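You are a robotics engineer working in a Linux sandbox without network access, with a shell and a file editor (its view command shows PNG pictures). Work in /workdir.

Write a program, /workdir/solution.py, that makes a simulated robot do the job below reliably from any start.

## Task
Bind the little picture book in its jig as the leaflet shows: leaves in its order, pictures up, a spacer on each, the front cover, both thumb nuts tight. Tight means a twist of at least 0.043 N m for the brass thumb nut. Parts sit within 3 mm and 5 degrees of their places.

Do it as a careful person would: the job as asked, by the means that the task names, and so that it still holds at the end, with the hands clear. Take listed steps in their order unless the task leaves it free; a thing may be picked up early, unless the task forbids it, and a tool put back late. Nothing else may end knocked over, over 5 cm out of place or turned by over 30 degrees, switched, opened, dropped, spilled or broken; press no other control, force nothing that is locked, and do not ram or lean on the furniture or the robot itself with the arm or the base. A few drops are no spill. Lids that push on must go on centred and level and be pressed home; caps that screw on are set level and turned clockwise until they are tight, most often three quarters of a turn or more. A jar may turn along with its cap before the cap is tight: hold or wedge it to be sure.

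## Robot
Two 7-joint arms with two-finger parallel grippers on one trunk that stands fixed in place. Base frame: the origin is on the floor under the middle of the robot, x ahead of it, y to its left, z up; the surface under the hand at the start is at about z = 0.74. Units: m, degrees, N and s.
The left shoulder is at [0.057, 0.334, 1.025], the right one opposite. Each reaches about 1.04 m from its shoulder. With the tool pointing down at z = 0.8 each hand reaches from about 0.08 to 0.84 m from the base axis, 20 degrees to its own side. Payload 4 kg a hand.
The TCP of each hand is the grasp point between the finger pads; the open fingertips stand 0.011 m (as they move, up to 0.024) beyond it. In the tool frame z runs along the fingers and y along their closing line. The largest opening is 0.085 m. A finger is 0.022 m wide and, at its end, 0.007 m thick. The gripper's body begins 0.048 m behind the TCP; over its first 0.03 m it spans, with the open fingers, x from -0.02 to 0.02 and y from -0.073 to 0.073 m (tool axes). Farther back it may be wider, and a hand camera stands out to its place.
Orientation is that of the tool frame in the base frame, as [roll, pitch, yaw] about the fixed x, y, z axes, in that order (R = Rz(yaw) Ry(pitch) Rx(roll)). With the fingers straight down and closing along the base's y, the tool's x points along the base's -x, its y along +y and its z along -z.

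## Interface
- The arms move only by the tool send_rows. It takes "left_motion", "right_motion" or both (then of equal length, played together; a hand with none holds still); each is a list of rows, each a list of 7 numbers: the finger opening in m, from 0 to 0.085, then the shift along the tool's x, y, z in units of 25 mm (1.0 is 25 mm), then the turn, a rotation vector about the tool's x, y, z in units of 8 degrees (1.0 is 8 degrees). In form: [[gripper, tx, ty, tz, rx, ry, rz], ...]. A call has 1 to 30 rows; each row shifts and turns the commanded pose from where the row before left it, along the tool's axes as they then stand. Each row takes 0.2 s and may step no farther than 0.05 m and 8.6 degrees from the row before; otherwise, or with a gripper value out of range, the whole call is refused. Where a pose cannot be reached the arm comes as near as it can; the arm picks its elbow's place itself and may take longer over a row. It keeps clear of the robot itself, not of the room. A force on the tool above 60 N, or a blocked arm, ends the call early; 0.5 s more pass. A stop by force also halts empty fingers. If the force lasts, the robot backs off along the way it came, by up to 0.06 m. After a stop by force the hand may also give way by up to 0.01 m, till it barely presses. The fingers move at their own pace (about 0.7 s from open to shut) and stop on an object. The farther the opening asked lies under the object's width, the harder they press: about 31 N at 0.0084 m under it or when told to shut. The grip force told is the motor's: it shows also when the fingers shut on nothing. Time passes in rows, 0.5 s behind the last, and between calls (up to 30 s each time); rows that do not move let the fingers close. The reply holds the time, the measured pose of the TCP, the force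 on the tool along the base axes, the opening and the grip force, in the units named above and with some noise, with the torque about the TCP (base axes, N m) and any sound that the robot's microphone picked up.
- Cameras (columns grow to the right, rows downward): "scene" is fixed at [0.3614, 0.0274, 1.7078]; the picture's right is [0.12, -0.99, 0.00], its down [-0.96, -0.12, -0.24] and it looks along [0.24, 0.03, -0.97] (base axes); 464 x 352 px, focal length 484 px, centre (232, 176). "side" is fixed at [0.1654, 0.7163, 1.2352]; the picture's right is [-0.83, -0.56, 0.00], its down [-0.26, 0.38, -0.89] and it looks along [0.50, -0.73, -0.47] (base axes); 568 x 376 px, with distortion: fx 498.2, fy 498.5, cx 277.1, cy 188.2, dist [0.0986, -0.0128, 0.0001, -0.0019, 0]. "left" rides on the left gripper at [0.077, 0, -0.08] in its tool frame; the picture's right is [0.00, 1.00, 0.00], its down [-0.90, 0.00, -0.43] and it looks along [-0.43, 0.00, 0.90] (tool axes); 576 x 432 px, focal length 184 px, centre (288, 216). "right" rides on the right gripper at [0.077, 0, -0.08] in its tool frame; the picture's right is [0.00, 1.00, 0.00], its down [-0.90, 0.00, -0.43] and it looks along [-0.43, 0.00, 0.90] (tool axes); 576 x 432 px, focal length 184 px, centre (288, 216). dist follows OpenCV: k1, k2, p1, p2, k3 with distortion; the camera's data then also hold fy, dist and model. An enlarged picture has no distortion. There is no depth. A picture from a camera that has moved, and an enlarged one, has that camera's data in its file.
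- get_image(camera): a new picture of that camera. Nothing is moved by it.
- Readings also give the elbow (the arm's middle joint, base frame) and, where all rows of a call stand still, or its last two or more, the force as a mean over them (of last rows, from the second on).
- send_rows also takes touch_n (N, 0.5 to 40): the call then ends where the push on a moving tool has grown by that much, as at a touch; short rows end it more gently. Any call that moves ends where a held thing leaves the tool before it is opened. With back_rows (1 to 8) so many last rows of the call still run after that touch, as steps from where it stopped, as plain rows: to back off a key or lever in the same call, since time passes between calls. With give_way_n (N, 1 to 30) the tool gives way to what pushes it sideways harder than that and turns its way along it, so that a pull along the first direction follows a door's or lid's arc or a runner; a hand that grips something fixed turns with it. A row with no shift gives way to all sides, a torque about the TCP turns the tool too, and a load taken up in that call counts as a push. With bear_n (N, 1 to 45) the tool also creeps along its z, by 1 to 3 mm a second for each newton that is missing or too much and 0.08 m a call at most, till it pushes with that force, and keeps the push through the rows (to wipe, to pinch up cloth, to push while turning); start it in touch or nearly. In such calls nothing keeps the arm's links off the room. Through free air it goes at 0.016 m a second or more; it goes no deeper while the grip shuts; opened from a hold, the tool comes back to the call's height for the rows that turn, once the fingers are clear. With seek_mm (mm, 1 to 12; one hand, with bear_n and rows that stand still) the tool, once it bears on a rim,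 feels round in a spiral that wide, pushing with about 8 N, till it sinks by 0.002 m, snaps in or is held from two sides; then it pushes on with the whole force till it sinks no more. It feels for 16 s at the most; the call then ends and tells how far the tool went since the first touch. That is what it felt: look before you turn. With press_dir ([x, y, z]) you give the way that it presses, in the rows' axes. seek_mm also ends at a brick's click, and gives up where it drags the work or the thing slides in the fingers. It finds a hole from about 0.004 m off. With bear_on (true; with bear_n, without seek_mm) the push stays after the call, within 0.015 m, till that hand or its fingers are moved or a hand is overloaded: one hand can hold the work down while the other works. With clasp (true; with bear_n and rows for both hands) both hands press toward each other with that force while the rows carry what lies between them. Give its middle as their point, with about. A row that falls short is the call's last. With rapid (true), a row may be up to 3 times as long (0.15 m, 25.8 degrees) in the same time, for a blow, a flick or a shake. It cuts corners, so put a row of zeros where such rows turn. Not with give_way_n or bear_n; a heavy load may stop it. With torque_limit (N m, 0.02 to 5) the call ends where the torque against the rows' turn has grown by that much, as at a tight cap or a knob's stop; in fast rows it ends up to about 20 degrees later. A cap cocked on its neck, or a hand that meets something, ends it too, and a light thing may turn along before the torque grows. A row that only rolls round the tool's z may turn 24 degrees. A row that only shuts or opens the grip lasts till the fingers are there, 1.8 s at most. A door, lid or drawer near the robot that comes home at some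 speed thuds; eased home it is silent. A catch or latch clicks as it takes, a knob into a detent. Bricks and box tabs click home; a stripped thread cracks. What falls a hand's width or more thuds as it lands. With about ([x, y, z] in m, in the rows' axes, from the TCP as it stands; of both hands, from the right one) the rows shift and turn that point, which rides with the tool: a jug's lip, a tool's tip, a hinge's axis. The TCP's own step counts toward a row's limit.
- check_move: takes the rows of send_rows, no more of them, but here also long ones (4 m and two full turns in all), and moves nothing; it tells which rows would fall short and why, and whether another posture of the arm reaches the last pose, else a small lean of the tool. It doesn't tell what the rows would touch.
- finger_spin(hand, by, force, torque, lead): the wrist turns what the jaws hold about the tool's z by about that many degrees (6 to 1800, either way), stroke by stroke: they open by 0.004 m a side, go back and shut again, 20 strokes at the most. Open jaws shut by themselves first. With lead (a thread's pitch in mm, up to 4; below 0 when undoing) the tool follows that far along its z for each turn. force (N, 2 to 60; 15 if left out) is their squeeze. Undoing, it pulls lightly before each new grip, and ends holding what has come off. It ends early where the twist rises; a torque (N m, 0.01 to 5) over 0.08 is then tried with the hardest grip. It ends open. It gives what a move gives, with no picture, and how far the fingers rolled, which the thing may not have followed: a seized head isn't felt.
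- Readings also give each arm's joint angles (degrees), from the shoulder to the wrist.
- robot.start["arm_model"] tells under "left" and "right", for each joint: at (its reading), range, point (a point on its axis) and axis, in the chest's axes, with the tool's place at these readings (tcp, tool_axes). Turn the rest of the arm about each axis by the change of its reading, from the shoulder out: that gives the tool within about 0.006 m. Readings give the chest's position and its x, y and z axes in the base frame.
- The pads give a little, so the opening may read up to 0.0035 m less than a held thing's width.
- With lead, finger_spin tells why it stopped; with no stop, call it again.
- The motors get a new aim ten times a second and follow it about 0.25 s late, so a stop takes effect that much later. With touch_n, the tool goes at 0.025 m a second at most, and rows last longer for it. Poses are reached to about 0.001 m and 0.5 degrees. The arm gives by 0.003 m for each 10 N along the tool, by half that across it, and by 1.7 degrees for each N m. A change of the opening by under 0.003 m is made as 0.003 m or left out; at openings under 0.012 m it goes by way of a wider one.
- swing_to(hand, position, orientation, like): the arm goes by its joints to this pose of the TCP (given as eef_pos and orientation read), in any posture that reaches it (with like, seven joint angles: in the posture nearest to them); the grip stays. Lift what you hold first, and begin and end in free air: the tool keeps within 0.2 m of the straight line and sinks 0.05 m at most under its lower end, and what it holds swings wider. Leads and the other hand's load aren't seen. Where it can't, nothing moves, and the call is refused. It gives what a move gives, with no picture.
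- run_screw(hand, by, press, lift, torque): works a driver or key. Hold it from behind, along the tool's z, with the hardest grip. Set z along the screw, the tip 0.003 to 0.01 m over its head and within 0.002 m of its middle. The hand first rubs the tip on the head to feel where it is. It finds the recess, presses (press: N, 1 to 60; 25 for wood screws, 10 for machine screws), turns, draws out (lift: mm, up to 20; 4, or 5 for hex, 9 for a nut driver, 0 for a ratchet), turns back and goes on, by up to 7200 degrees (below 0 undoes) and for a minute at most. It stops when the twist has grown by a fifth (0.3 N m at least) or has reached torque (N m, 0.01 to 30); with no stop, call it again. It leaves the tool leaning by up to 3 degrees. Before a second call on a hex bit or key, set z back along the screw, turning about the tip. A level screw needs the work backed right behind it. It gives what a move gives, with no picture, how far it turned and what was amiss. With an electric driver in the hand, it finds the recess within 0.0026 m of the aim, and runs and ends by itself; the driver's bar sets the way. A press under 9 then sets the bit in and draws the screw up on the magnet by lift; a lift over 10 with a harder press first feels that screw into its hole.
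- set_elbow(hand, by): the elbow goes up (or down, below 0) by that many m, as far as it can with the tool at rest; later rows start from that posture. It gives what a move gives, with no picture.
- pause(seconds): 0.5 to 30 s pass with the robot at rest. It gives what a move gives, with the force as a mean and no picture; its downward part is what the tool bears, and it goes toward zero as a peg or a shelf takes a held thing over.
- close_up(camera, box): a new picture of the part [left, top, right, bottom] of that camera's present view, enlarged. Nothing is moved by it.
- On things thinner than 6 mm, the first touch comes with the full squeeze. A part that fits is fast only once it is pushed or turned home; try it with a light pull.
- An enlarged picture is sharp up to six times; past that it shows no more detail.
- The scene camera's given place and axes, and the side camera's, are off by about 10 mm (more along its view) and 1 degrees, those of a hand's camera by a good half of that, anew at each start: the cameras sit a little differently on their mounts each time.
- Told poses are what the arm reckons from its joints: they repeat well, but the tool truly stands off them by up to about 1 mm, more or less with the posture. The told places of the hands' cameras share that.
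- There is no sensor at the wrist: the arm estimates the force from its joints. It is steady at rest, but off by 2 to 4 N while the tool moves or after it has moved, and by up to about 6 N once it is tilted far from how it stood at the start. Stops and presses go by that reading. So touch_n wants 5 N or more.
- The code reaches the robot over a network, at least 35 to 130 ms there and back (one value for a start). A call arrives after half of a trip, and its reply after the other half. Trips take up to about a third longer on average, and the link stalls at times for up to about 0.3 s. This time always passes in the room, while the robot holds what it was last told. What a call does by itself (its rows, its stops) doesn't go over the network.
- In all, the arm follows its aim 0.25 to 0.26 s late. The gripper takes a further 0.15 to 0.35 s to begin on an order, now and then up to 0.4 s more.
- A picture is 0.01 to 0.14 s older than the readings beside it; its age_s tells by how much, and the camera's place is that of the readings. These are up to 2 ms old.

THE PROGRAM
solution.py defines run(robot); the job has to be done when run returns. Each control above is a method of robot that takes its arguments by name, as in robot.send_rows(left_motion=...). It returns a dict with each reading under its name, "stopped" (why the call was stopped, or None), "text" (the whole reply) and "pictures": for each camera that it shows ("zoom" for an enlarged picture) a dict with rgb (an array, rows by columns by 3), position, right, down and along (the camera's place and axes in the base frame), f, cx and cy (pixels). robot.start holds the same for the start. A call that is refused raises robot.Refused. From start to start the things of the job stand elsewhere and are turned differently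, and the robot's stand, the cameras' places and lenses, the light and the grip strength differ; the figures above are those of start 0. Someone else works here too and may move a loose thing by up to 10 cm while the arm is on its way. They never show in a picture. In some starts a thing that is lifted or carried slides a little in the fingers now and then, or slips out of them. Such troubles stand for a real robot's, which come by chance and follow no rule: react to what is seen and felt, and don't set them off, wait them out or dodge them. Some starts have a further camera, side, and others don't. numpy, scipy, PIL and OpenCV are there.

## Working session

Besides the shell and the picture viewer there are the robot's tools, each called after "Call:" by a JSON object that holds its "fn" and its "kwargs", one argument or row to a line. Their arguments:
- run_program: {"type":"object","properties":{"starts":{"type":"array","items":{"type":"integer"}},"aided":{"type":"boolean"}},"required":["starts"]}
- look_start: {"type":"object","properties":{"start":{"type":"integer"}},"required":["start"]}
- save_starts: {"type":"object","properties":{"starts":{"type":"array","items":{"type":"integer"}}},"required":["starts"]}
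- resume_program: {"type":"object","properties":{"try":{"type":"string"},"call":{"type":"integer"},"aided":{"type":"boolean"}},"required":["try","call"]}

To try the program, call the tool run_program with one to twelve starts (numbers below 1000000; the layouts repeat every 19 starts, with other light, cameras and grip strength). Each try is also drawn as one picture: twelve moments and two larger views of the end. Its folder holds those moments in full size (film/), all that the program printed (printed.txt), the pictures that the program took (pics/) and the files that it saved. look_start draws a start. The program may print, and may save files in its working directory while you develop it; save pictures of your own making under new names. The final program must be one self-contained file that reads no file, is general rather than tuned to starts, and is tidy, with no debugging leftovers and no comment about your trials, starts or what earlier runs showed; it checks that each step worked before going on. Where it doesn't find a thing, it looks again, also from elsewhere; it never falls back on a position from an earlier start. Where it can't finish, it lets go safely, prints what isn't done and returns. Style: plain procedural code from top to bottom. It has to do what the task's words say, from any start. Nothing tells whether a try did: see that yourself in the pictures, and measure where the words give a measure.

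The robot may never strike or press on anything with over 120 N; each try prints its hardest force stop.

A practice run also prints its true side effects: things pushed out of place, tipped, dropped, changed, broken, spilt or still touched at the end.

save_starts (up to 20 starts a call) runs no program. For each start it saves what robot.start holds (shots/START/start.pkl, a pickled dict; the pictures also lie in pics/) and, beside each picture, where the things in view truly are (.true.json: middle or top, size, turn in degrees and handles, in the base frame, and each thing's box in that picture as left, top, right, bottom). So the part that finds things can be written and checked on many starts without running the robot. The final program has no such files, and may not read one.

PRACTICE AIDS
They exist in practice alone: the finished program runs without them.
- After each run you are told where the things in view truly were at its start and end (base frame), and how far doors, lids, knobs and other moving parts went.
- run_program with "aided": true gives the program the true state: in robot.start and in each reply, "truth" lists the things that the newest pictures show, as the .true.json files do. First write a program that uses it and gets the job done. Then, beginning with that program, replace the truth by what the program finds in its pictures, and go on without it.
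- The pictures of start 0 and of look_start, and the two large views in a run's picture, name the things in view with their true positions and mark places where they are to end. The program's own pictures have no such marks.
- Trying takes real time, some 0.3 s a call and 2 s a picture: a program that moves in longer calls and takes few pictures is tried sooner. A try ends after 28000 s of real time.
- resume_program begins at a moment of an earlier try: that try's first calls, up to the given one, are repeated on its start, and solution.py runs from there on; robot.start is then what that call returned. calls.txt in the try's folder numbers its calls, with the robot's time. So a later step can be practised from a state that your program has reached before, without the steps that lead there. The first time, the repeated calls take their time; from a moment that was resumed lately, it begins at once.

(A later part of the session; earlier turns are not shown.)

```bash
cd /workdir/runs/044_start134 && n=$(grep -n "#554 PRINT" log.txt | cut -d: -f1); s=$(grep -n "STEP -20" log.txt | cut -d: -f1); sed -n "$s,$((n+22))p" log.txt | grep -v " spot nut\| examine nut" | cut -c1-200 | tail -110
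```

```text
 537.8 #478   mv l 7 (629.5 139.0 815.6|179.9 0.0 -2.1) err [-0.38  0.77 -0.27] F [-0.3, 1.3, 2.7] w 0.0259 0.0 {'touch_n': 6} 
 541.6 #479   mv l 16 (630.0 139.4 815.9|179.9 -0.2 -98.0) err [0.04 1.14 0.05] F [-1.2, 1.1, 0.2] w 0.0259 0.1  
 545.8 #481   mv l 17 (630.4 138.1 816.1|180.0 -0.3 -2.1) err [ 0.67 -0.2   0.25] F [0.6, 1.1, 0.5] w 0.0259 0.0  
 545.8 #482 fit164 nut_on_post crown q 0.70 n 101 (629.8 138.3 788.7|0.0 0.0 0.0) d (-0.1 0.0 -0.2|0.0 0.0 0.0) jig: (0.6 -20.8 27.0|0.0 0.0 -90.2)
 545.8 #482 NUT gap 5.00
 548.1 #483   mv l 8 (630.0 139.1 815.9|-179.8 -0.2 -49.8) err [0.17 0.81 0.02] F [0.5, -0.6, 0.5] w 0.0259 0.1  
 548.9 #484   mv l 1 (629.8 139.0 814.7|-179.9 -0.2 -49.7) err [-0.02  0.75 -0.47] F [0.0, -0.2, 1.0] w 0.0259 0.0  
 607.3 #485 SPIN 720.0 6 None
 608.3 #486   mv l 2 (629.3 137.7 814.2|-179.3 0.7 -50.2) err [0.  0.  0.1] F [-0.7, 1.0, 1.1] w 0.025 0.0  
 609.3 #487   mv l 2 (629.4 138.1 814.6|-179.3 0.7 -34.6) err [0.1  0.4  0.49] F [-1.4, 0.4, 1.1] w 0.025 0.2  
 612.1 #488   mv l 11 (628.9 138.5 813.8|-179.0 0.7 -98.1) err [-0.23  0.02 -0.36] F [1.2, 2.0, 1.2] w 0.025 0.1  
 616.2 #490   mv l 17 (629.7 137.3 814.5|-179.4 0.6 -1.9) err [ 0.03 -0.22  0.38] F [0.3, 1.0, 1.3] w 0.025 0.0  
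 616.2 #491 fit165 nut_on_post crown q 0.74 n 107 (629.3 138.4 787.1|0.0 0.0 0.0) d (-0.5 0.1 -1.2|0.0 0.0 0.0) jig: (0.7 -20.4 25.3|0.0 0.0 -90.2)
 616.2 #491 NUT gap 3.34
 618.6 #492   mv l 8 (628.8 137.9 815.1|-179.2 0.4 -50.1) err [-0.13  0.36  0.94] F [-0.6, 0.9, 1.0] w 0.025 0.1  
 619.4 #493   mv l 1 (629.7 138.6 813.9|179.9 0.1 -50.1) err [0.35 0.25 0.4 ] F [0.0, 0.8, 1.0] w 0.025 0.0  
 677.3 #494 SPIN 720.0 6 None
 678.3 #495   mv l 2 (628.7 138.3 814.2|-179.3 -0.1 -50.2) err [0.  0.1 0. ] F [0.0, 0.0, 0.8] w 0.025 0.0  
 679.1 #496   mv l 1 (628.6 138.3 814.0|-179.3 -0.1 -47.4) err [-0.1   0.09 -0.2 ] F [0.2, -0.6, 0.9] w 0.025 0.0  
 681.5 #497   mv l 9 (628.7 139.9 813.8|-179.3 0.0 -97.9) err [-0.13  1.13 -0.38] F [-1.4, 1.3, 1.8] w 0.025 0.1  
 685.6 #499   mv l 16 (629.8 137.8 814.2|-179.4 0.1 -1.9) err [0.93 0.03 0.06] F [-0.7, 0.6, 3.1] w 0.025 0.1  
 685.6 #500 fit166 nut_on_post crown q 0.70 n 101 (629.2 138.4 785.3|0.0 0.0 -0.0) d (-0.1 0.0 -1.3|0.0 0.0 -0.0) jig: (0.7 -20.3 23.5|0.0 0.0 -90.2)
 685.6 #500 NUT gap 1.53
 688.0 #501   mv l 8 (628.9 138.5 814.1|-179.3 -0.2 -50.2) err [ 0.29  0.33 -0.05] F [-0.2, 0.4, 1.4] w 0.025 0.1  
 688.8 #502   mv l 1 (629.4 137.9 811.4|179.9 -0.2 -50.1) err [ 0.16 -0.47 -0.29] F [-0.1, 0.9, 1.7] w 0.025 0.0  
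 743.4 #503 SPIN 601.0 6 the twist at the wrist rose to the torque asked for
 744.9 #504   mv l 2 (629.5 137.1 811.7|-179.9 0.3 -79.7) err [0. 0. 0.] F [0.2, 1.6, 1.2] w 0.0243 0.0  
 746.3 #505   mv l 4 (629.8 136.4 812.2|-179.7 0.1 -53.9) err [ 0.3 -0.7  0.5] F [-0.7, 1.4, 1.1] w 0.0243 0.0  
 748.5 #506   mv l 8 (628.5 137.4 812.3|-179.9 0.2 -97.7) err [-0.02  0.2   0.55] F [0.5, 1.9, 2.5] w 0.0243 0.0  
 752.5 #508   mv l 16 (630.6 136.7 812.1|-179.7 0.2 -1.7) err [ 0.15 -1.07  0.3 ] F [-0.8, 1.3, 1.5] w 0.0243 0.0  
 752.5 #509 fit167 nut_on_post crown q 0.74 n 107 (629.4 137.7 784.0|0.0 0.0 -0.0) d (0.2 -0.7 -0.7|0.0 0.0 -0.0) jig: (-0.0 -20.5 22.3|0.0 0.0 -90.2)
 752.5 #509 NUT gap 0.30
 754.8 #510   mv l 8 (630.3 136.2 811.9|-179.6 0.0 -49.9) err [ 0.18 -0.7   0.07] F [0.8, 0.8, 2.2] w 0.0243 0.1  
 755.6 #511   mv l 1 (629.1 137.7 810.8|-179.9 -0.3 -49.8) err [-0.34  0.03  0.14] F [1.8, 0.7, 1.8] w 0.0243 0.0  
 767.5 #512 SPIN 1.0 2 the twist at the wrist rose to the torque asked for
 769.0 #513   mv l 2 (629.2 137.7 810.9|-179.9 -0.2 -55.2) err [0. 0. 0.] F [0.3, 0.4, 1.3] w 0.025 0.1  
 769.8 #514   mv l 1 (629.2 138.1 810.6|180.0 -0.2 -50.6) err [ 0.   0.4 -0.3] F [-0.7, 1.4, 0.7] w 0.025 0.1  
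 771.0 #515   mv l 3 (628.6 137.2 836.0|180.0 -0.2 -50.7) err [-0.6  -0.54  0.3 ] F [0.5, 1.7, -1.2] w 0.025 0.2  
 771.0 #515 STATE s10
 771.0 #515 STEP 20.0
 773.0 #516   mv l 4 (553.9 115.0 878.0|180.0 -0.1 -23.9) err [-0.51 -0.08  0.12] F [0.9, 2.2, 1.4] w 0.0851 0.0  
 773.8 #517   mv l 1 (553.9 115.0 877.9|180.0 -0.1 -23.9) err [-0.46 -0.08  0.01] F [0.9, 2.1, 1.4] w 0.0851 0.0  
 773.8 #518 fit168 measure_jig jig q 1.00 n 238 (608.9 138.0 761.7|0.0 -0.0 90.2) d (0.4 0.1 -0.0|0.0 -0.0 -0.0)
 774.7 #519   mv l 1 (554.3 114.9 873.5|180.0 -0.1 -23.9) err [ 0.04 -0.59 -0.2 ] F [-0.2, 1.5, 3.2] w 0.0851 0.0  
 775.5 #520   mv l 1 (554.4 114.9 873.7|180.0 -0.1 -23.9) err [ 0.14 -0.53  0.02] F [-0.1, 1.4, 3.3] w 0.0851 0.1  
 775.5 #521 fit169 fit_top cover q 0.97 n 231 (609.6 137.2 779.3|-0.2 0.3 90.2) d (-0.9 -0.7 -0.4|-0.2 0.3 0.0) jig: (-0.9 -0.7 17.6|-0.2 0.3 0.0)
 775.5 #521 PLAN nut ('left', -50, 0, [-45, -90, 0, -135, 45, 90])
 778.2 #522   mv l 6 (442.8 14.7 825.5|180.0 -0.1 -44.9) err [ 0.96  0.68 -0.14] F [-0.1, 1.9, 2.9] w 0.0259 0.0  
 779.0 #523   mv l 1 (442.5 14.1 802.5|180.0 0.0 -45.0) err [0.66 0.08 0.57] F [0.0, 0.5, 3.7] w 0.0259 0.0  
 779.0 #524 fit170 pick_nut nut q 1.00 n 112 (441.9 13.6 740.1|-0.0 -0.0 0.0) d (0.1 -0.4 0.1|-0.0 -0.0 0.0)
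 779.0 #524 TAKE pick_nut nut left (441.9 13.6 740.1|-0.0 -0.0 0.0) grip (0.0 0.0 26.9|180.0 0.0 -45.0) w 13.6
 780.0 #525   mv l 1 (442.7 13.6 789.3|180.0 0.0 -45.0) err [0.79 0.02 0.3 ] F [0.4, 2.2, 1.9] w 0.0259 0.0  
 781.2 #526   mv l 3 (442.9 13.6 780.8|180.0 0.0 -45.0) err [ 0.99  0.02 -0.2 ] F [-0.4, 0.0, 2.2] w 0.0259 0.1  
 782.8 #527   mv l 5 (442.5 13.8 767.6|180.0 0.0 -44.9) err [1.48 0.25 0.43] F [1.0, 1.1, 3.1] w 0.0259 0.1 {'touch_n': 6} 
 783.6 #528   mv l 1 (443.5 14.1 767.0|-180.0 -0.1 -45.0) err [ 1.    0.3  -0.08] F [0.5, 1.1, 2.9] w 0.0259 0.1  
 785.7 #529   mv l 2 (443.5 14.0 767.0|-180.0 -0.1 -45.0) err [ 0.9   0.17 -0.08] F [0.4, 1.1, 2.8] w 0.0131 16.9  
 786.9 #530   mv l 3 (442.8 14.4 787.6|-180.0 -0.1 -45.0) err [0.11 0.55 0.53] F [-0.3, 0.9, -0.6] w 0.0131 18.1  
 786.9 #531 fit171 in_hand nut q 1.00 n 44 (442.2 15.2 760.6|0.2 0.1 0.1) d (-0.2 0.2 0.0|-0.0 -0.0 0.0)
 786.9 #531 fit172 in_hand crown q 0.59 n 26 (442.3 15.1 760.6|0.2 0.1 0.1) d (-0.1 0.1 0.0|0.0 0.0 0.0)
 788.2 #532   mv l 2 (443.1 14.3 829.2|180.0 0.0 -44.9) err [0.4  0.4  0.25] F [0.7, 0.5, -0.3] w 0.0131 17.6  
 790.3 #533   mv l 7 (578.4 138.9 831.5|180.0 0.1 -2.0) err [ 0.38  0.54 -0.43] F [0.3, 0.3, 1.0] w 0.0131 17.6  
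 790.3 #534 fit173 in_hand nut q 0.98 n 43 (577.5 139.3 804.8|0.3 -0.1 43.0) d (0.0 0.1 0.0|-0.0 -0.0 0.0)
 790.3 #534 fit174 in_hand crown q 0.86 n 38 (577.7 139.3 804.8|0.3 -0.1 43.0) d (0.2 -0.1 0.0|0.0 0.0 -0.0)
 790.3 #535 fit175 measure_jig jig q 1.00 n 134 (609.8 137.7 761.7|0.0 -0.0 90.3) d (-0.3 -0.9 -0.0|0.0 -0.0 0.1)
 790.3 #536 TIP [ 0.  -0.8  0. ] z 791.00
 791.5 #537   mv l 1 (591.1 141.3 826.7|180.0 0.0 -2.1) err [-0.02  0.21 -0.23] F [-1.3, 0.7, 2.8] w 0.0131 16.6  
 792.5 #538   mv l 2 (591.2 141.7 820.4|-179.9 0.0 -2.1) err [ 0.08  0.61 -0.53] F [0.0, 1.0, 3.6] w 0.0131 18.0  
 795.0 #539   mv l 9 (592.2 141.2 817.6|-179.9 0.0 -2.1) err [1.14 0.65 5.18] F [0.0, 0.9, 3.0] w 0.0131 17.2 {'touch_n': 6} stopped in row 9 (left hand): the force on the tool changed by as much as w
 795.0 #539 NUTZ (591.0 141.4 790.7|0.1 -0.0 42.9)
 796.0 #540   mv l 1 (591.4 141.5 829.1|-179.9 -0.1 -2.1) err [-0.8   0.3   0.15] F [1.2, 1.3, 0.7] w 0.0131 17.8  
 796.8 #541   mv l 1 (578.3 137.6 832.3|-179.9 -0.1 -2.1) err [-0.68 -0.32  0.41] F [0.0, 1.5, 1.0] w 0.0131 17.7  
 796.8 #542 fit176 in_hand nut q 0.98 n 43 (576.7 138.3 805.2|0.3 -0.0 42.9) d (-0.0 0.0 0.0|-0.0 -0.0 0.0)
 796.8 #542 fit177 in_hand crown q 0.89 n 39 (576.9 138.3 805.2|0.3 -0.0 42.9) d (0.1 -0.2 0.0|0.0 0.0 0.0)
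 796.8 #543 fit178 measure_jig jig q 1.00 n 133 (609.6 137.9 761.6|0.0 -0.0 90.3) d (0.2 0.3 -0.1|0.0 -0.0 -0.0)
 796.8 #544 TIP [-0.1 -0.6  0. ] z 790.66
 798.9 #545   mv l 1 (590.5 136.4 825.4|180.0 -0.2 -1.6) err [-0.11 -0.73  0.3 ] F [-1.9, 1.6, 1.5] w 0.0131 17.4  
 800.0 #546   mv l 3 (589.8 136.8 818.3|180.0 -0.2 -1.6) err [-0.81 -0.33 -0.8 ] F [-0.5, 1.7, 0.2] w 0.0131 17.8  
 802.0 #547   mv l 7 (590.3 137.3 817.9|180.0 -0.2 -1.6) err [-1.04 -0.13  5.58] F [-0.7, 1.7, 1.6] w 0.0131 17.1 {'touch_n': 6} stopped in row 7 (left hand): the force on the tool changed by as much 
 802.0 #547 NUTZ (589.2 137.4 791.0|-0.1 -0.1 43.4)
 802.0 #548 fit179 fit_top cover q 0.94 n 215 (608.9 137.1 779.7|-0.2 -0.2 90.3) d (-0.8 0.7 0.2|-0.2 -0.2 -0.0) jig: (-0.8 0.7 18.2|-0.2 -0.2 -0.0)
 803.4 #549   mv l 3 (589.7 136.3 823.1|-179.9 -0.1 -1.7) err [-0.6 -1.  -0.8] F [0.1, -0.1, -1.9] w 0.0131 17.4  
 803.4 #550 fit180 fit_top cover q 0.38 n 89 (608.9 137.2 782.0|-0.2 -0.2 90.3) d (0.0 -0.0 2.3|0.0 -0.0 0.0) jig: (-0.8 0.7 20.4|-0.2 -0.2 0.0)
 804.4 #551   mv l 1 (590.3 136.5 828.3|-179.8 -0.1 -1.7) err [ 0.06 -0.7  -0.65] F [0.3, 0.3, -2.1] w 0.0131 16.9  
 805.2 #552   mv l 1 (578.1 138.1 831.0|179.7 -0.1 -2.1) err [-0.62 -0.05 -0.82] F [0.1, 0.3, -0.6] w 0.0134 18.4  
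 805.2 #553 fit181 in_hand nut q 0.67 n 31 (578.9 137.6 805.1|0.0 0.2 42.9) d (1.3 -1.6 -0.0|0.0 0.0 -0.0)
 805.2 #553 fit182 in_hand crown q 0.61 n 27 (579.4 137.8 805.1|0.0 0.2 42.9) d (1.7 -1.7 0.0|0.0 0.0 0.0)
 805.2 #554 fit183 measure_jig jig q 1.00 n 133 (609.8 137.8 761.6|0.0 -0.0 90.3) d (-0.2 -0.2 0.0|0.0 -0.0 -0.0)
 805.2 #554 PRINT Setback: the thumb nut has slid in the fingers
 805.2 #554 STATE e554
 807.9 #555   mv l 8 (440.2 15.3 828.8|179.8 -1.0 -60.3) err [-1.1   0.18 -0.27] F [1.3, 0.6, -0.4] w 0.0131 17.6  
 808.9 #556   mv l 2 (442.0 13.1 790.0|180.0 -1.7 -60.3) err [ 0.7  -2.02  7.93] F [-1.1, 2.6, 16.4] w 0.0131 17.2  
 809.7 #557   mv l 1 (441.9 13.0 789.7|-179.6 -1.5 -60.0) err [ 0.6  -2.12  7.63] F [-4.2, 3.7, 31.0] w 0.0131 16.2  
 810.6 #558   mv l 1 (442.0 12.9 789.6|-179.7 -1.3 -60.1) err [ 0.7  -2.22  7.53] F [-6.7, 4.3, 43.4] w 0.0131 16.5  
 810.6 #558 PRINT Setback: the left hand falls short of its aim
 811.9 #559   mv l 17 (443.0 13.5 789.7|-179.7 -1.3 -60.1) err [ 1.   0.6 49.7] F [-1.1, 3.6, 3.8] w 0.0131 16.4 {'touch_n': 6} stopped in row 3 (left hand): the force on the tool changed by as much a
 811.9 #559 NUTZ (443.8 12.3 762.8|-0.6 -1.1 -15.1)
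 813.1 #560   mv l 2 (443.0 13.4 789.8|-179.7 -1.3 -60.1) err [ 0.  -0.1  0.1] F [-0.1, 2.3, 1.8] w 0.0195 0.1  
 814.7 #561   mv l 5 (442.1 13.4 829.7|-179.7 -1.3 -60.0) err [-0.9  -0.09 -1.26] F [0.1, 1.6, 0.4] w 0.0195 0.1  
 816.2 #562   mv l 4 (442.3 13.1 933.9|-179.6 -1.3 -60.1) err [-0.61 -0.38 -0.06] F [0.3, 0.0, 0.1] w 0.0195 0.1  
 820.0 #563   mv l 15 (359.8 399.2 1009.6|180.0 -0.3 -50.2) err [-0.2 -0.8 -0.4] F [-0.1, -0.8, 0.7] w 0.0195 0.1  
 829.7 #566   mv l 14 (555.7 115.6 934.2|179.9 0.2 -23.8) err [0.47 0.38 0.56] F [-0.4, 2.0, 1.4] w 0.0848 0.0  
 831.7 #567   mv l 3 (555.6 115.3 878.8|179.9 0.1 -23.8) err [0.37 0.08 1.04] F [0.5, -0.3, 1.5] w 0.0848 0.0  
 832.5 #568   mv l 1 (555.6 115.3 878.8|179.9 0.1 -23.8) err [0.34 0.07 0.94] F [0.5, -0.3, 1.6] w 0.0848 0.0  
 832.5 #569 fit184 measure_jig jig q 1.00 n 238 (609.3 138.0 761.8|0.0 0.0 90.2) d (0.2 0.5 0.2|0.0 0.0 -0.1)
 833.4 #570   mv l 1 (555.7 115.1 874.8|179.9 0.2 -23.9) err [ 1.11 -0.32  0.99] F [0.7, -0.3, 2.2] w 0.0848 0.0  
 834.2 #571   mv l 1 (555.7 115.3 875.1|179.9 0.1 -23.8) err [ 1.   -0.09  1.19] F [0.7, -0.3, 2.1] w 0.0848 0.1  
 834.2 #572 fit185 fit_top cover q 0.00 n 14 (609.3 138.0 779.8|0.0 0.0 90.2) d (-0.0 0.0 0.0|0.0 0.0 0.0) jig: (-0.0 0.0 18.0|0.0 0.0 0.0)
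 834.2 #573 wide573
 834.2 #574 fit186 spot cover q 0.86 n 254 (458.5 23.7 761.5|-0.4 0.0 122.6) d (1.7 -5.0 9.5|-0.4 0.0 2.6)
 834.2 #574 fit187 spot cover q 0.86 n 254 (458.5 23.7 761.5|-0.4 0.0 122.6) d (1.7 -5.0 9.5|-0.4 0.0 2.6)
```

```bash
cd /workdir && wc -l src/p1.py src/p2.py src/p3.py && cat src/p1.py
```

```text
  325 src/p1.py
  537 src/p2.py
  782 src/p3.py
 1644 total
"""Bind the picture book in its jig, guided by the two hand cameras.

Poses are 4 x 4 matrices in metres; the sizes of the parts are in millimetres.
A flat part's frame lies on its underside midway between its holes, with x toward
the punched end. The jig's frame is that of a leaf lying on the back cover.
A nut's frame lies in the middle of its open end.
"""
from functools import lru_cache
from itertools import product
from types import SimpleNamespace

import cv2
import numpy as np
from numpy.linalg import inv, norm
from scipy.optimize import least_squares
from scipy.spatial.transform import Rotation

MM = 0.001
TABLE = 0.74
REST = TABLE + 0.014
HANDS = ("left", "right")
SIDE = {"left": 1, "right": -1}
MID_HEADING = {"left": -50, "right": 50}    # camera direction at the middle of the last joint's range
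FOLDED, REACH = 0.28, 0.728                 # shoulder to wrist, with the elbow short of its two ends
CLEAR = TABLE + 0.062                       # just above the posts and nuts

LEAVES = ("blue", "pink", "green", "yellow")
NAMES = {"jig": "jig", "spacer": "spacer", "cover": "front cover", "back": "back cover", "nut": "thumb nut",
         **{colour: colour + " leaf" for colour in LEAVES}}
NEAR, FAR, STEP, HALF = 11.0, -105.0, -12.0, 28.0
HOLE_Y, HOLE_R = 20.0, 3.25
STUB, LEAF, SPACER, COVER = 2.0, 4.5, 2.2, 4.0
SPACER_HALF = 10.5
STACK = len(LEAVES) * LEAF
PICTURE = (-97.3, -21.0, 22.6)
LABEL = (-92.4, -30.0, 13.1)
JIG = (-122.7, 28.7, 44.8)
JIG_TOP, JIG_FOOT = -4.0, -17.0
POST_R, POST_TOP = 2.5, 29.3
NUT_R, NUT_H = 6.8, 12.0
PITCH, THREAD = 0.8, 4.8                    # a nut's travel in one turn, and from the tip down to the cover
SEATED = 2.5                                # the most that a nut on the cover can seem to be above it
TIGHT = 0.08                                # N m, well over what the job asks
STROKE = 96                                 # degrees that a leaning hand turns a nut at a time
OVERRUN = 0.5                               # how far past the end of the thread it goes on turning
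PAD = 11.0                                  # half the width of a finger
ROOM = 370                                  # the table is free this far to either side of the jig
LEANS = (-25, 45)                           # how far the hand can lean with its fingertips on the table
GAP = 0.007                                 # how much wider than a flat part the fingers open
BANDS = (12, 9, 6, 4, 2.5, 1.5, 0.8, 0.6)   # the ever narrower bands that a fit searches for edges

# A nut's shape as rings of (radius, height). From steeply above, its side mirrors the book and only its crown shows.
RINGS = {"nut": ((NUT_R, 0), (NUT_R, NUT_H - 1), (NUT_R - 1, NUT_H)), "crown": ((6.95, NUT_H - 1), (5.95, NUT_H))}

# The board and the ridges that a waiting part lies on, as boxes in its frame.
SPACER_REST = [((-16, -26, -14), (16, 26, -8)), ((-5, -14, -8), (5, 14, 0))]
LEAF_REST = [((-98, -24, -14), (-2, 24, -8)), ((-87, -17, -8), (-77, 17, 0)), ((-23, -17, -8), (-13, 17, 0))]

# Log chromaticity of each material against the white table.
TINT = {
    "blue": (-0.30, 0.02, 0.28), "pink": (0.16, -0.15, -0.01), "green": (-0.09, 0.20, -0.11),
    "yellow": (0.29, 0.18, -0.47), "cover": (0.45, -0.05, -0.40), "back": (0.45, -0.05, -0.40),
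    "jig": (0.24, 0.04, -0.28), "nut": (0.40, 0.19, -0.59), "spacer": (0.0, 0.0, 0.0),
}

S = SimpleNamespace()


class Setback(Exception):
    """A step did not work as planned."""


# ---------------------------------------------------------------- geometry

def pose(R=np.eye(3), p=(0, 0, 0)):
    T = np.eye(4)
    T[:3, :3], T[:3, 3] = R, p
    return T


def shift(x=0.0, y=0.0, z=0.0):
    return pose(p=(x, y, z))


def rot(axis, degrees):
    return Rotation.from_euler(axis, degrees, degrees=True).as_matrix()


def nudge(v):
    return pose(Rotation.from_rotvec(v[3:]).as_matrix(), v[:3])


def apply(T, points):
    return np.asarray(points, float) @ T[:3, :3].T + T[:3, 3]


def grid(xs, ys, zs):
    return np.array(list(product(xs, ys, zs)), float)


def circle(count):
    angles = (np.arange(count) + 0.5) * 2 * np.pi / count
    return np.stack([np.cos(angles), np.sin(angles), 0 * angles], 1)


def yaw_of(T):
    return np.degrees(np.arctan2(T[1, 0], T[0, 0]))


def slant(T):
    return np.degrees(np.arccos(np.clip(T[2, 2], -1, 1)))


def level(T):
    return pose(rot("z", yaw_of(T)), T[:3, 3])


def downward(heading, lean=0.0):
    """Fingers down, the camera toward heading, the wrist leaning away from the camera."""
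    return rot("z", heading) @ rot("y", -lean) @ rot("x", 180)


def heading_of(hand, T):
    heading = np.degrees(np.arctan2(T[0, 1], -T[1, 1]))
    return MID_HEADING[hand] + (heading - MID_HEADING[hand] + 180) % 360 - 180


def fingertip(opening):
    """How far the fingertips stand beyond the TCP at this opening, in mm."""
    return np.sqrt(57.15 ** 2 - (opening / MM / 2 - 5.4) ** 2) - 32.7


def fingertips(T, opening):
    half = opening / MM / 2
    return apply(T, grid((-PAD, PAD), (-half, half), [fingertip(opening)]) * MM)


def bounds(kind):
    """The box around a part, in mm."""
    if kind == "jig":
        return np.array([[JIG[0], -JIG[2], JIG_FOOT], [JIG[1], JIG[2], POST_TOP]])
    if kind == "nut":
        return np.array([[-NUT_R, -NUT_R, 0], [NUT_R, NUT_R, NUT_H]])
    if kind == "spacer":
        return np.array([[-SPACER_HALF, -HALF, 0], [SPACER_HALF, HALF, SPACER]])
    return np.array([[FAR, -HALF, 0], [NEAR, HALF, LEAF if kind in LEAVES else COVER]])


def corners(kind, T, margin=0.0):
    return apply(T, grid(*(bounds(kind) + [[-margin], [margin]]).T) * MM)


def middle(kind, T):
    return corners(kind, T).mean(0)


def end_for_end(kind, T):
    return T @ pose(rot("z", 180), (bounds(kind)[:, 0].sum() * MM, 0, 0))


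def both_ways(kind, T):
    """The poses that come to the same for a flat part."""
    return [T, end_for_end(kind, T)] if kind == "spacer" else [T]


def turned_nut(T, R=np.eye(3)):
    """The pose of a nut with the same middle, upright or turned as given."""
    return pose(R, middle("nut", T)) @ shift(z=-NUT_H / 2 * MM)


# ---------------------------------------------------------------- moving

def tool(hand):
    R = Rotation.from_euler("xyz", S.reading[hand + "_orientation"], degrees=True).as_matrix()
    return pose(R, S.reading[hand + "_eef_pos"])


def opening(hand):
    return S.reading[hand + "_grip_width"]


def stretch(hand, T):
    return norm(apply(T, (0, 0, -S.hand_length)) - S.shoulder[hand])


def drawn_in(hand, T):
    """This pose, drawn toward the shoulder if the arm is too short for it."""
    arm = apply(T, (0, 0, -S.hand_length)) - S.shoulder[hand]
    share = np.sqrt((REACH + 0.002) ** 2 - arm[2] ** 2) / norm(arm[:2])
    return shift(*arm[:2] * min(0.0, share - 1)) @ T


def path(hand, start, goal, step):
    """Poses along a straight line, turning the way round that the last joint allows."""
    h0, h1 = heading_of(hand, start), heading_of(hand, goal)
    R0 = rot("z", -h0) @ start[:3, :3]
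    turn = Rotation.from_matrix(rot("z", -h1) @ goal[:3, :3] @ R0.T).as_rotvec()
    way = goal[:3, 3] - start[:3, 3]
    count = int(np.ceil(max(norm(way) / step, (abs(h1 - h0) + np.degrees(norm(turn))) / 8, 1)))
    return [pose(rot("z", h0 + s * (h1 - h0)) @ Rotation.from_rotvec(s * turn).as_matrix() @ R0,
                 start[:3, 3] + s * way) for s in np.arange(1, count + 1) / count]


def follow(hand, poses, **options):
    """Send the hand through these poses; gives the reason if it stopped early."""
    for first in range(0, len(poses), 30):
        chain = [S.aim[hand]] + poses[first:first + 30]
        rows = []
        for a, b in zip(chain, chain[1:]):
            d = inv(a) @ b
            turn = Rotation.from_matrix(d[:3, :3]).as_rotvec(degrees=True)
            rows.append([float(v) for v in (S.jaw[hand], *(d[:3, 3] / 0.025), *(turn / 8))])
        try:
            S.reading = S.robot.send_rows(**{hand + "_motion": rows}, **options)
        except S.robot.Refused as refusal:
            raise Setback(f"a move of the {hand} hand was refused: {refusal}") from None
        now, goal = tool(hand), chain[-1]
        off = inv(goal) @ now
        near = norm(off[:3, 3]) < 0.003 and Rotation.from_matrix(off[:3, :3]).magnitude() < 0.03
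        if S.reading["stopped"] or not near:
            S.aim[hand] = now
        else:
            S.aim[hand] = goal @ nudge(0.1 * np.r_[off[:3, 3], Rotation.from_matrix(off[:3, :3]).as_rotvec()])
        if S.reading["stopped"]:
            return S.reading["stopped"]
    return None


def move(hand, goal, step=0.027):
    """Go to a pose through free air."""
    goal = drawn_in(hand, goal)
    for _ in range(3):
        stopped = follow(hand, [drawn_in(hand, T) for T in path(hand, S.aim[hand], goal, step)])
        if stopped:
            raise Setback(f"the {hand} hand was stopped: {stopped}")
        if norm((S.aim[hand] - goal)[:3, 3]) < 0.001 and np.abs(S.aim[hand] - goal).max() < 0.02:
            return
    raise Setback(f"the {hand} hand falls short of its aim")


def creep(hand, goal, step=0.003, touch=6):
    """Go slowly toward a pose until something is felt; gives how far short it ended."""
    stopped = follow(hand, path(hand, S.aim[hand], goal, step), touch_n=touch)
    short = norm(tool(hand)[:3, 3] - goal[:3, 3])
    if 0.002 < short < 0.02 and not stopped:    # the touch came so late that the arm still presses toward the goal
        S.aim[hand] = goal
        follow(hand, [tool(hand)])
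    return short


def set_jaw(hand, width):
    S.jaw[hand] = float(np.clip(width, 0, 0.085))
    follow(hand, [S.aim[hand]] * 2)


def raised(hand, T, height):
    """This pose, lifted if need be till the fingertips and their load are at that height."""
    points = fingertips(T, 0.03)
    if S.held and S.held.hand == hand:
        points = np.vstack([points, corners(S.held.kind, T @ S.held.pose)])
    return shift(z=max(0.0, height - points[:, 2].min())) @ T


def travel(hand, goal, height=CLEAR):
    """Up to a safe height, across, and down to the goal."""
    for stop in (raised(hand, S.aim[hand], height), raised(hand, goal, height), goal):
        if np.abs(stop - S.aim[hand]).max() > 0.002:
            move(hand, stop)


def steer(hand, goal, lead_in):
    """Come down on a pose from a little above; gives the aim that makes up for the joints' friction."""
    move(hand, shift(z=lead_in) @ goal)
    move(hand, goal, 0.003)
    return pose(p=goal[:3, 3] - tool(hand)[:3, 3]) @ S.aim[hand]


def parking(hand):
    return pose(downward(MID_HEADING[hand]), (0.36, 0.40 * SIDE[hand], TABLE + 0.27))


def park(hand):
    if norm(S.aim[hand][:3, 3] - parking(hand)[:3, 3]) > 0.01:
        travel(hand, parking(hand), TABLE + 0.17)


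def use(hand):
    """Make room for this hand by parking the other."""
    park(HANDS[1 - HANDS.index(hand)])


def possible(hand, T):
    """Is this pose within the arm's reach and clear of the table and the leaflet?"""
    bulk = apply(T, np.vstack([grid((60, 100), (-20, 20), (-62, -100)), grid([95], (-50, 50), [-130]),
                               grid((-55, 20), (-30, 30), [-60]), grid([0], (-73, 73), [-30])]) * MM)
    across, _, above = apply(inv(S.leaflet), bulk).T
    return (FOLDED < stretch(hand, T) < REACH and abs(heading_of(hand, T) - MID_HEADING[hand]) < 150
            and bulk[:, 2].min() > TABLE + 0.03 and not np.any((abs(across) < 0.225) & (above < 0.012)))


def strain(hand, stops):
    """How awkward these poses are for an arm; infinite if one cannot be taken."""
    if not all(stretch(hand, T) < REACH for T in stops) or not all(possible(hand, T) for T in stops):
        return np.inf
    longest = max(stretch(hand, T) for T in stops)
    twist = max(abs(heading_of(hand, T) - MID_HEADING[hand]) for T in stops)
    return twist / 60 + 30 * max(longest, 0.9 - longest) + 600 * max(0.0, longest - 0.705)


def ranked(options):
    """The options whose cost, their first item, is finite, cheapest first."""
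    return sorted((option for option in options if np.isfinite(option[0])), key=lambda option: option[0])


def unfold(hand):
    """Park an arm with its elbow out and every joint far from its ends."""
    goal = parking(hand)
    angles = Rotation.from_matrix(goal[:3, :3]).as_euler("xyz", degrees=True)
    try:
        S.reading = S.robot.swing_to(hand=hand, position=goal[:3, 3].tolist(), orientation=angles.tolist(),
                                     like=[-60, 25, -70, 105, 25, 70, 0])
    except S.robot.Refused:
        travel(hand, goal, TABLE + 0.2)
    S.aim[hand] = tool(hand)
```

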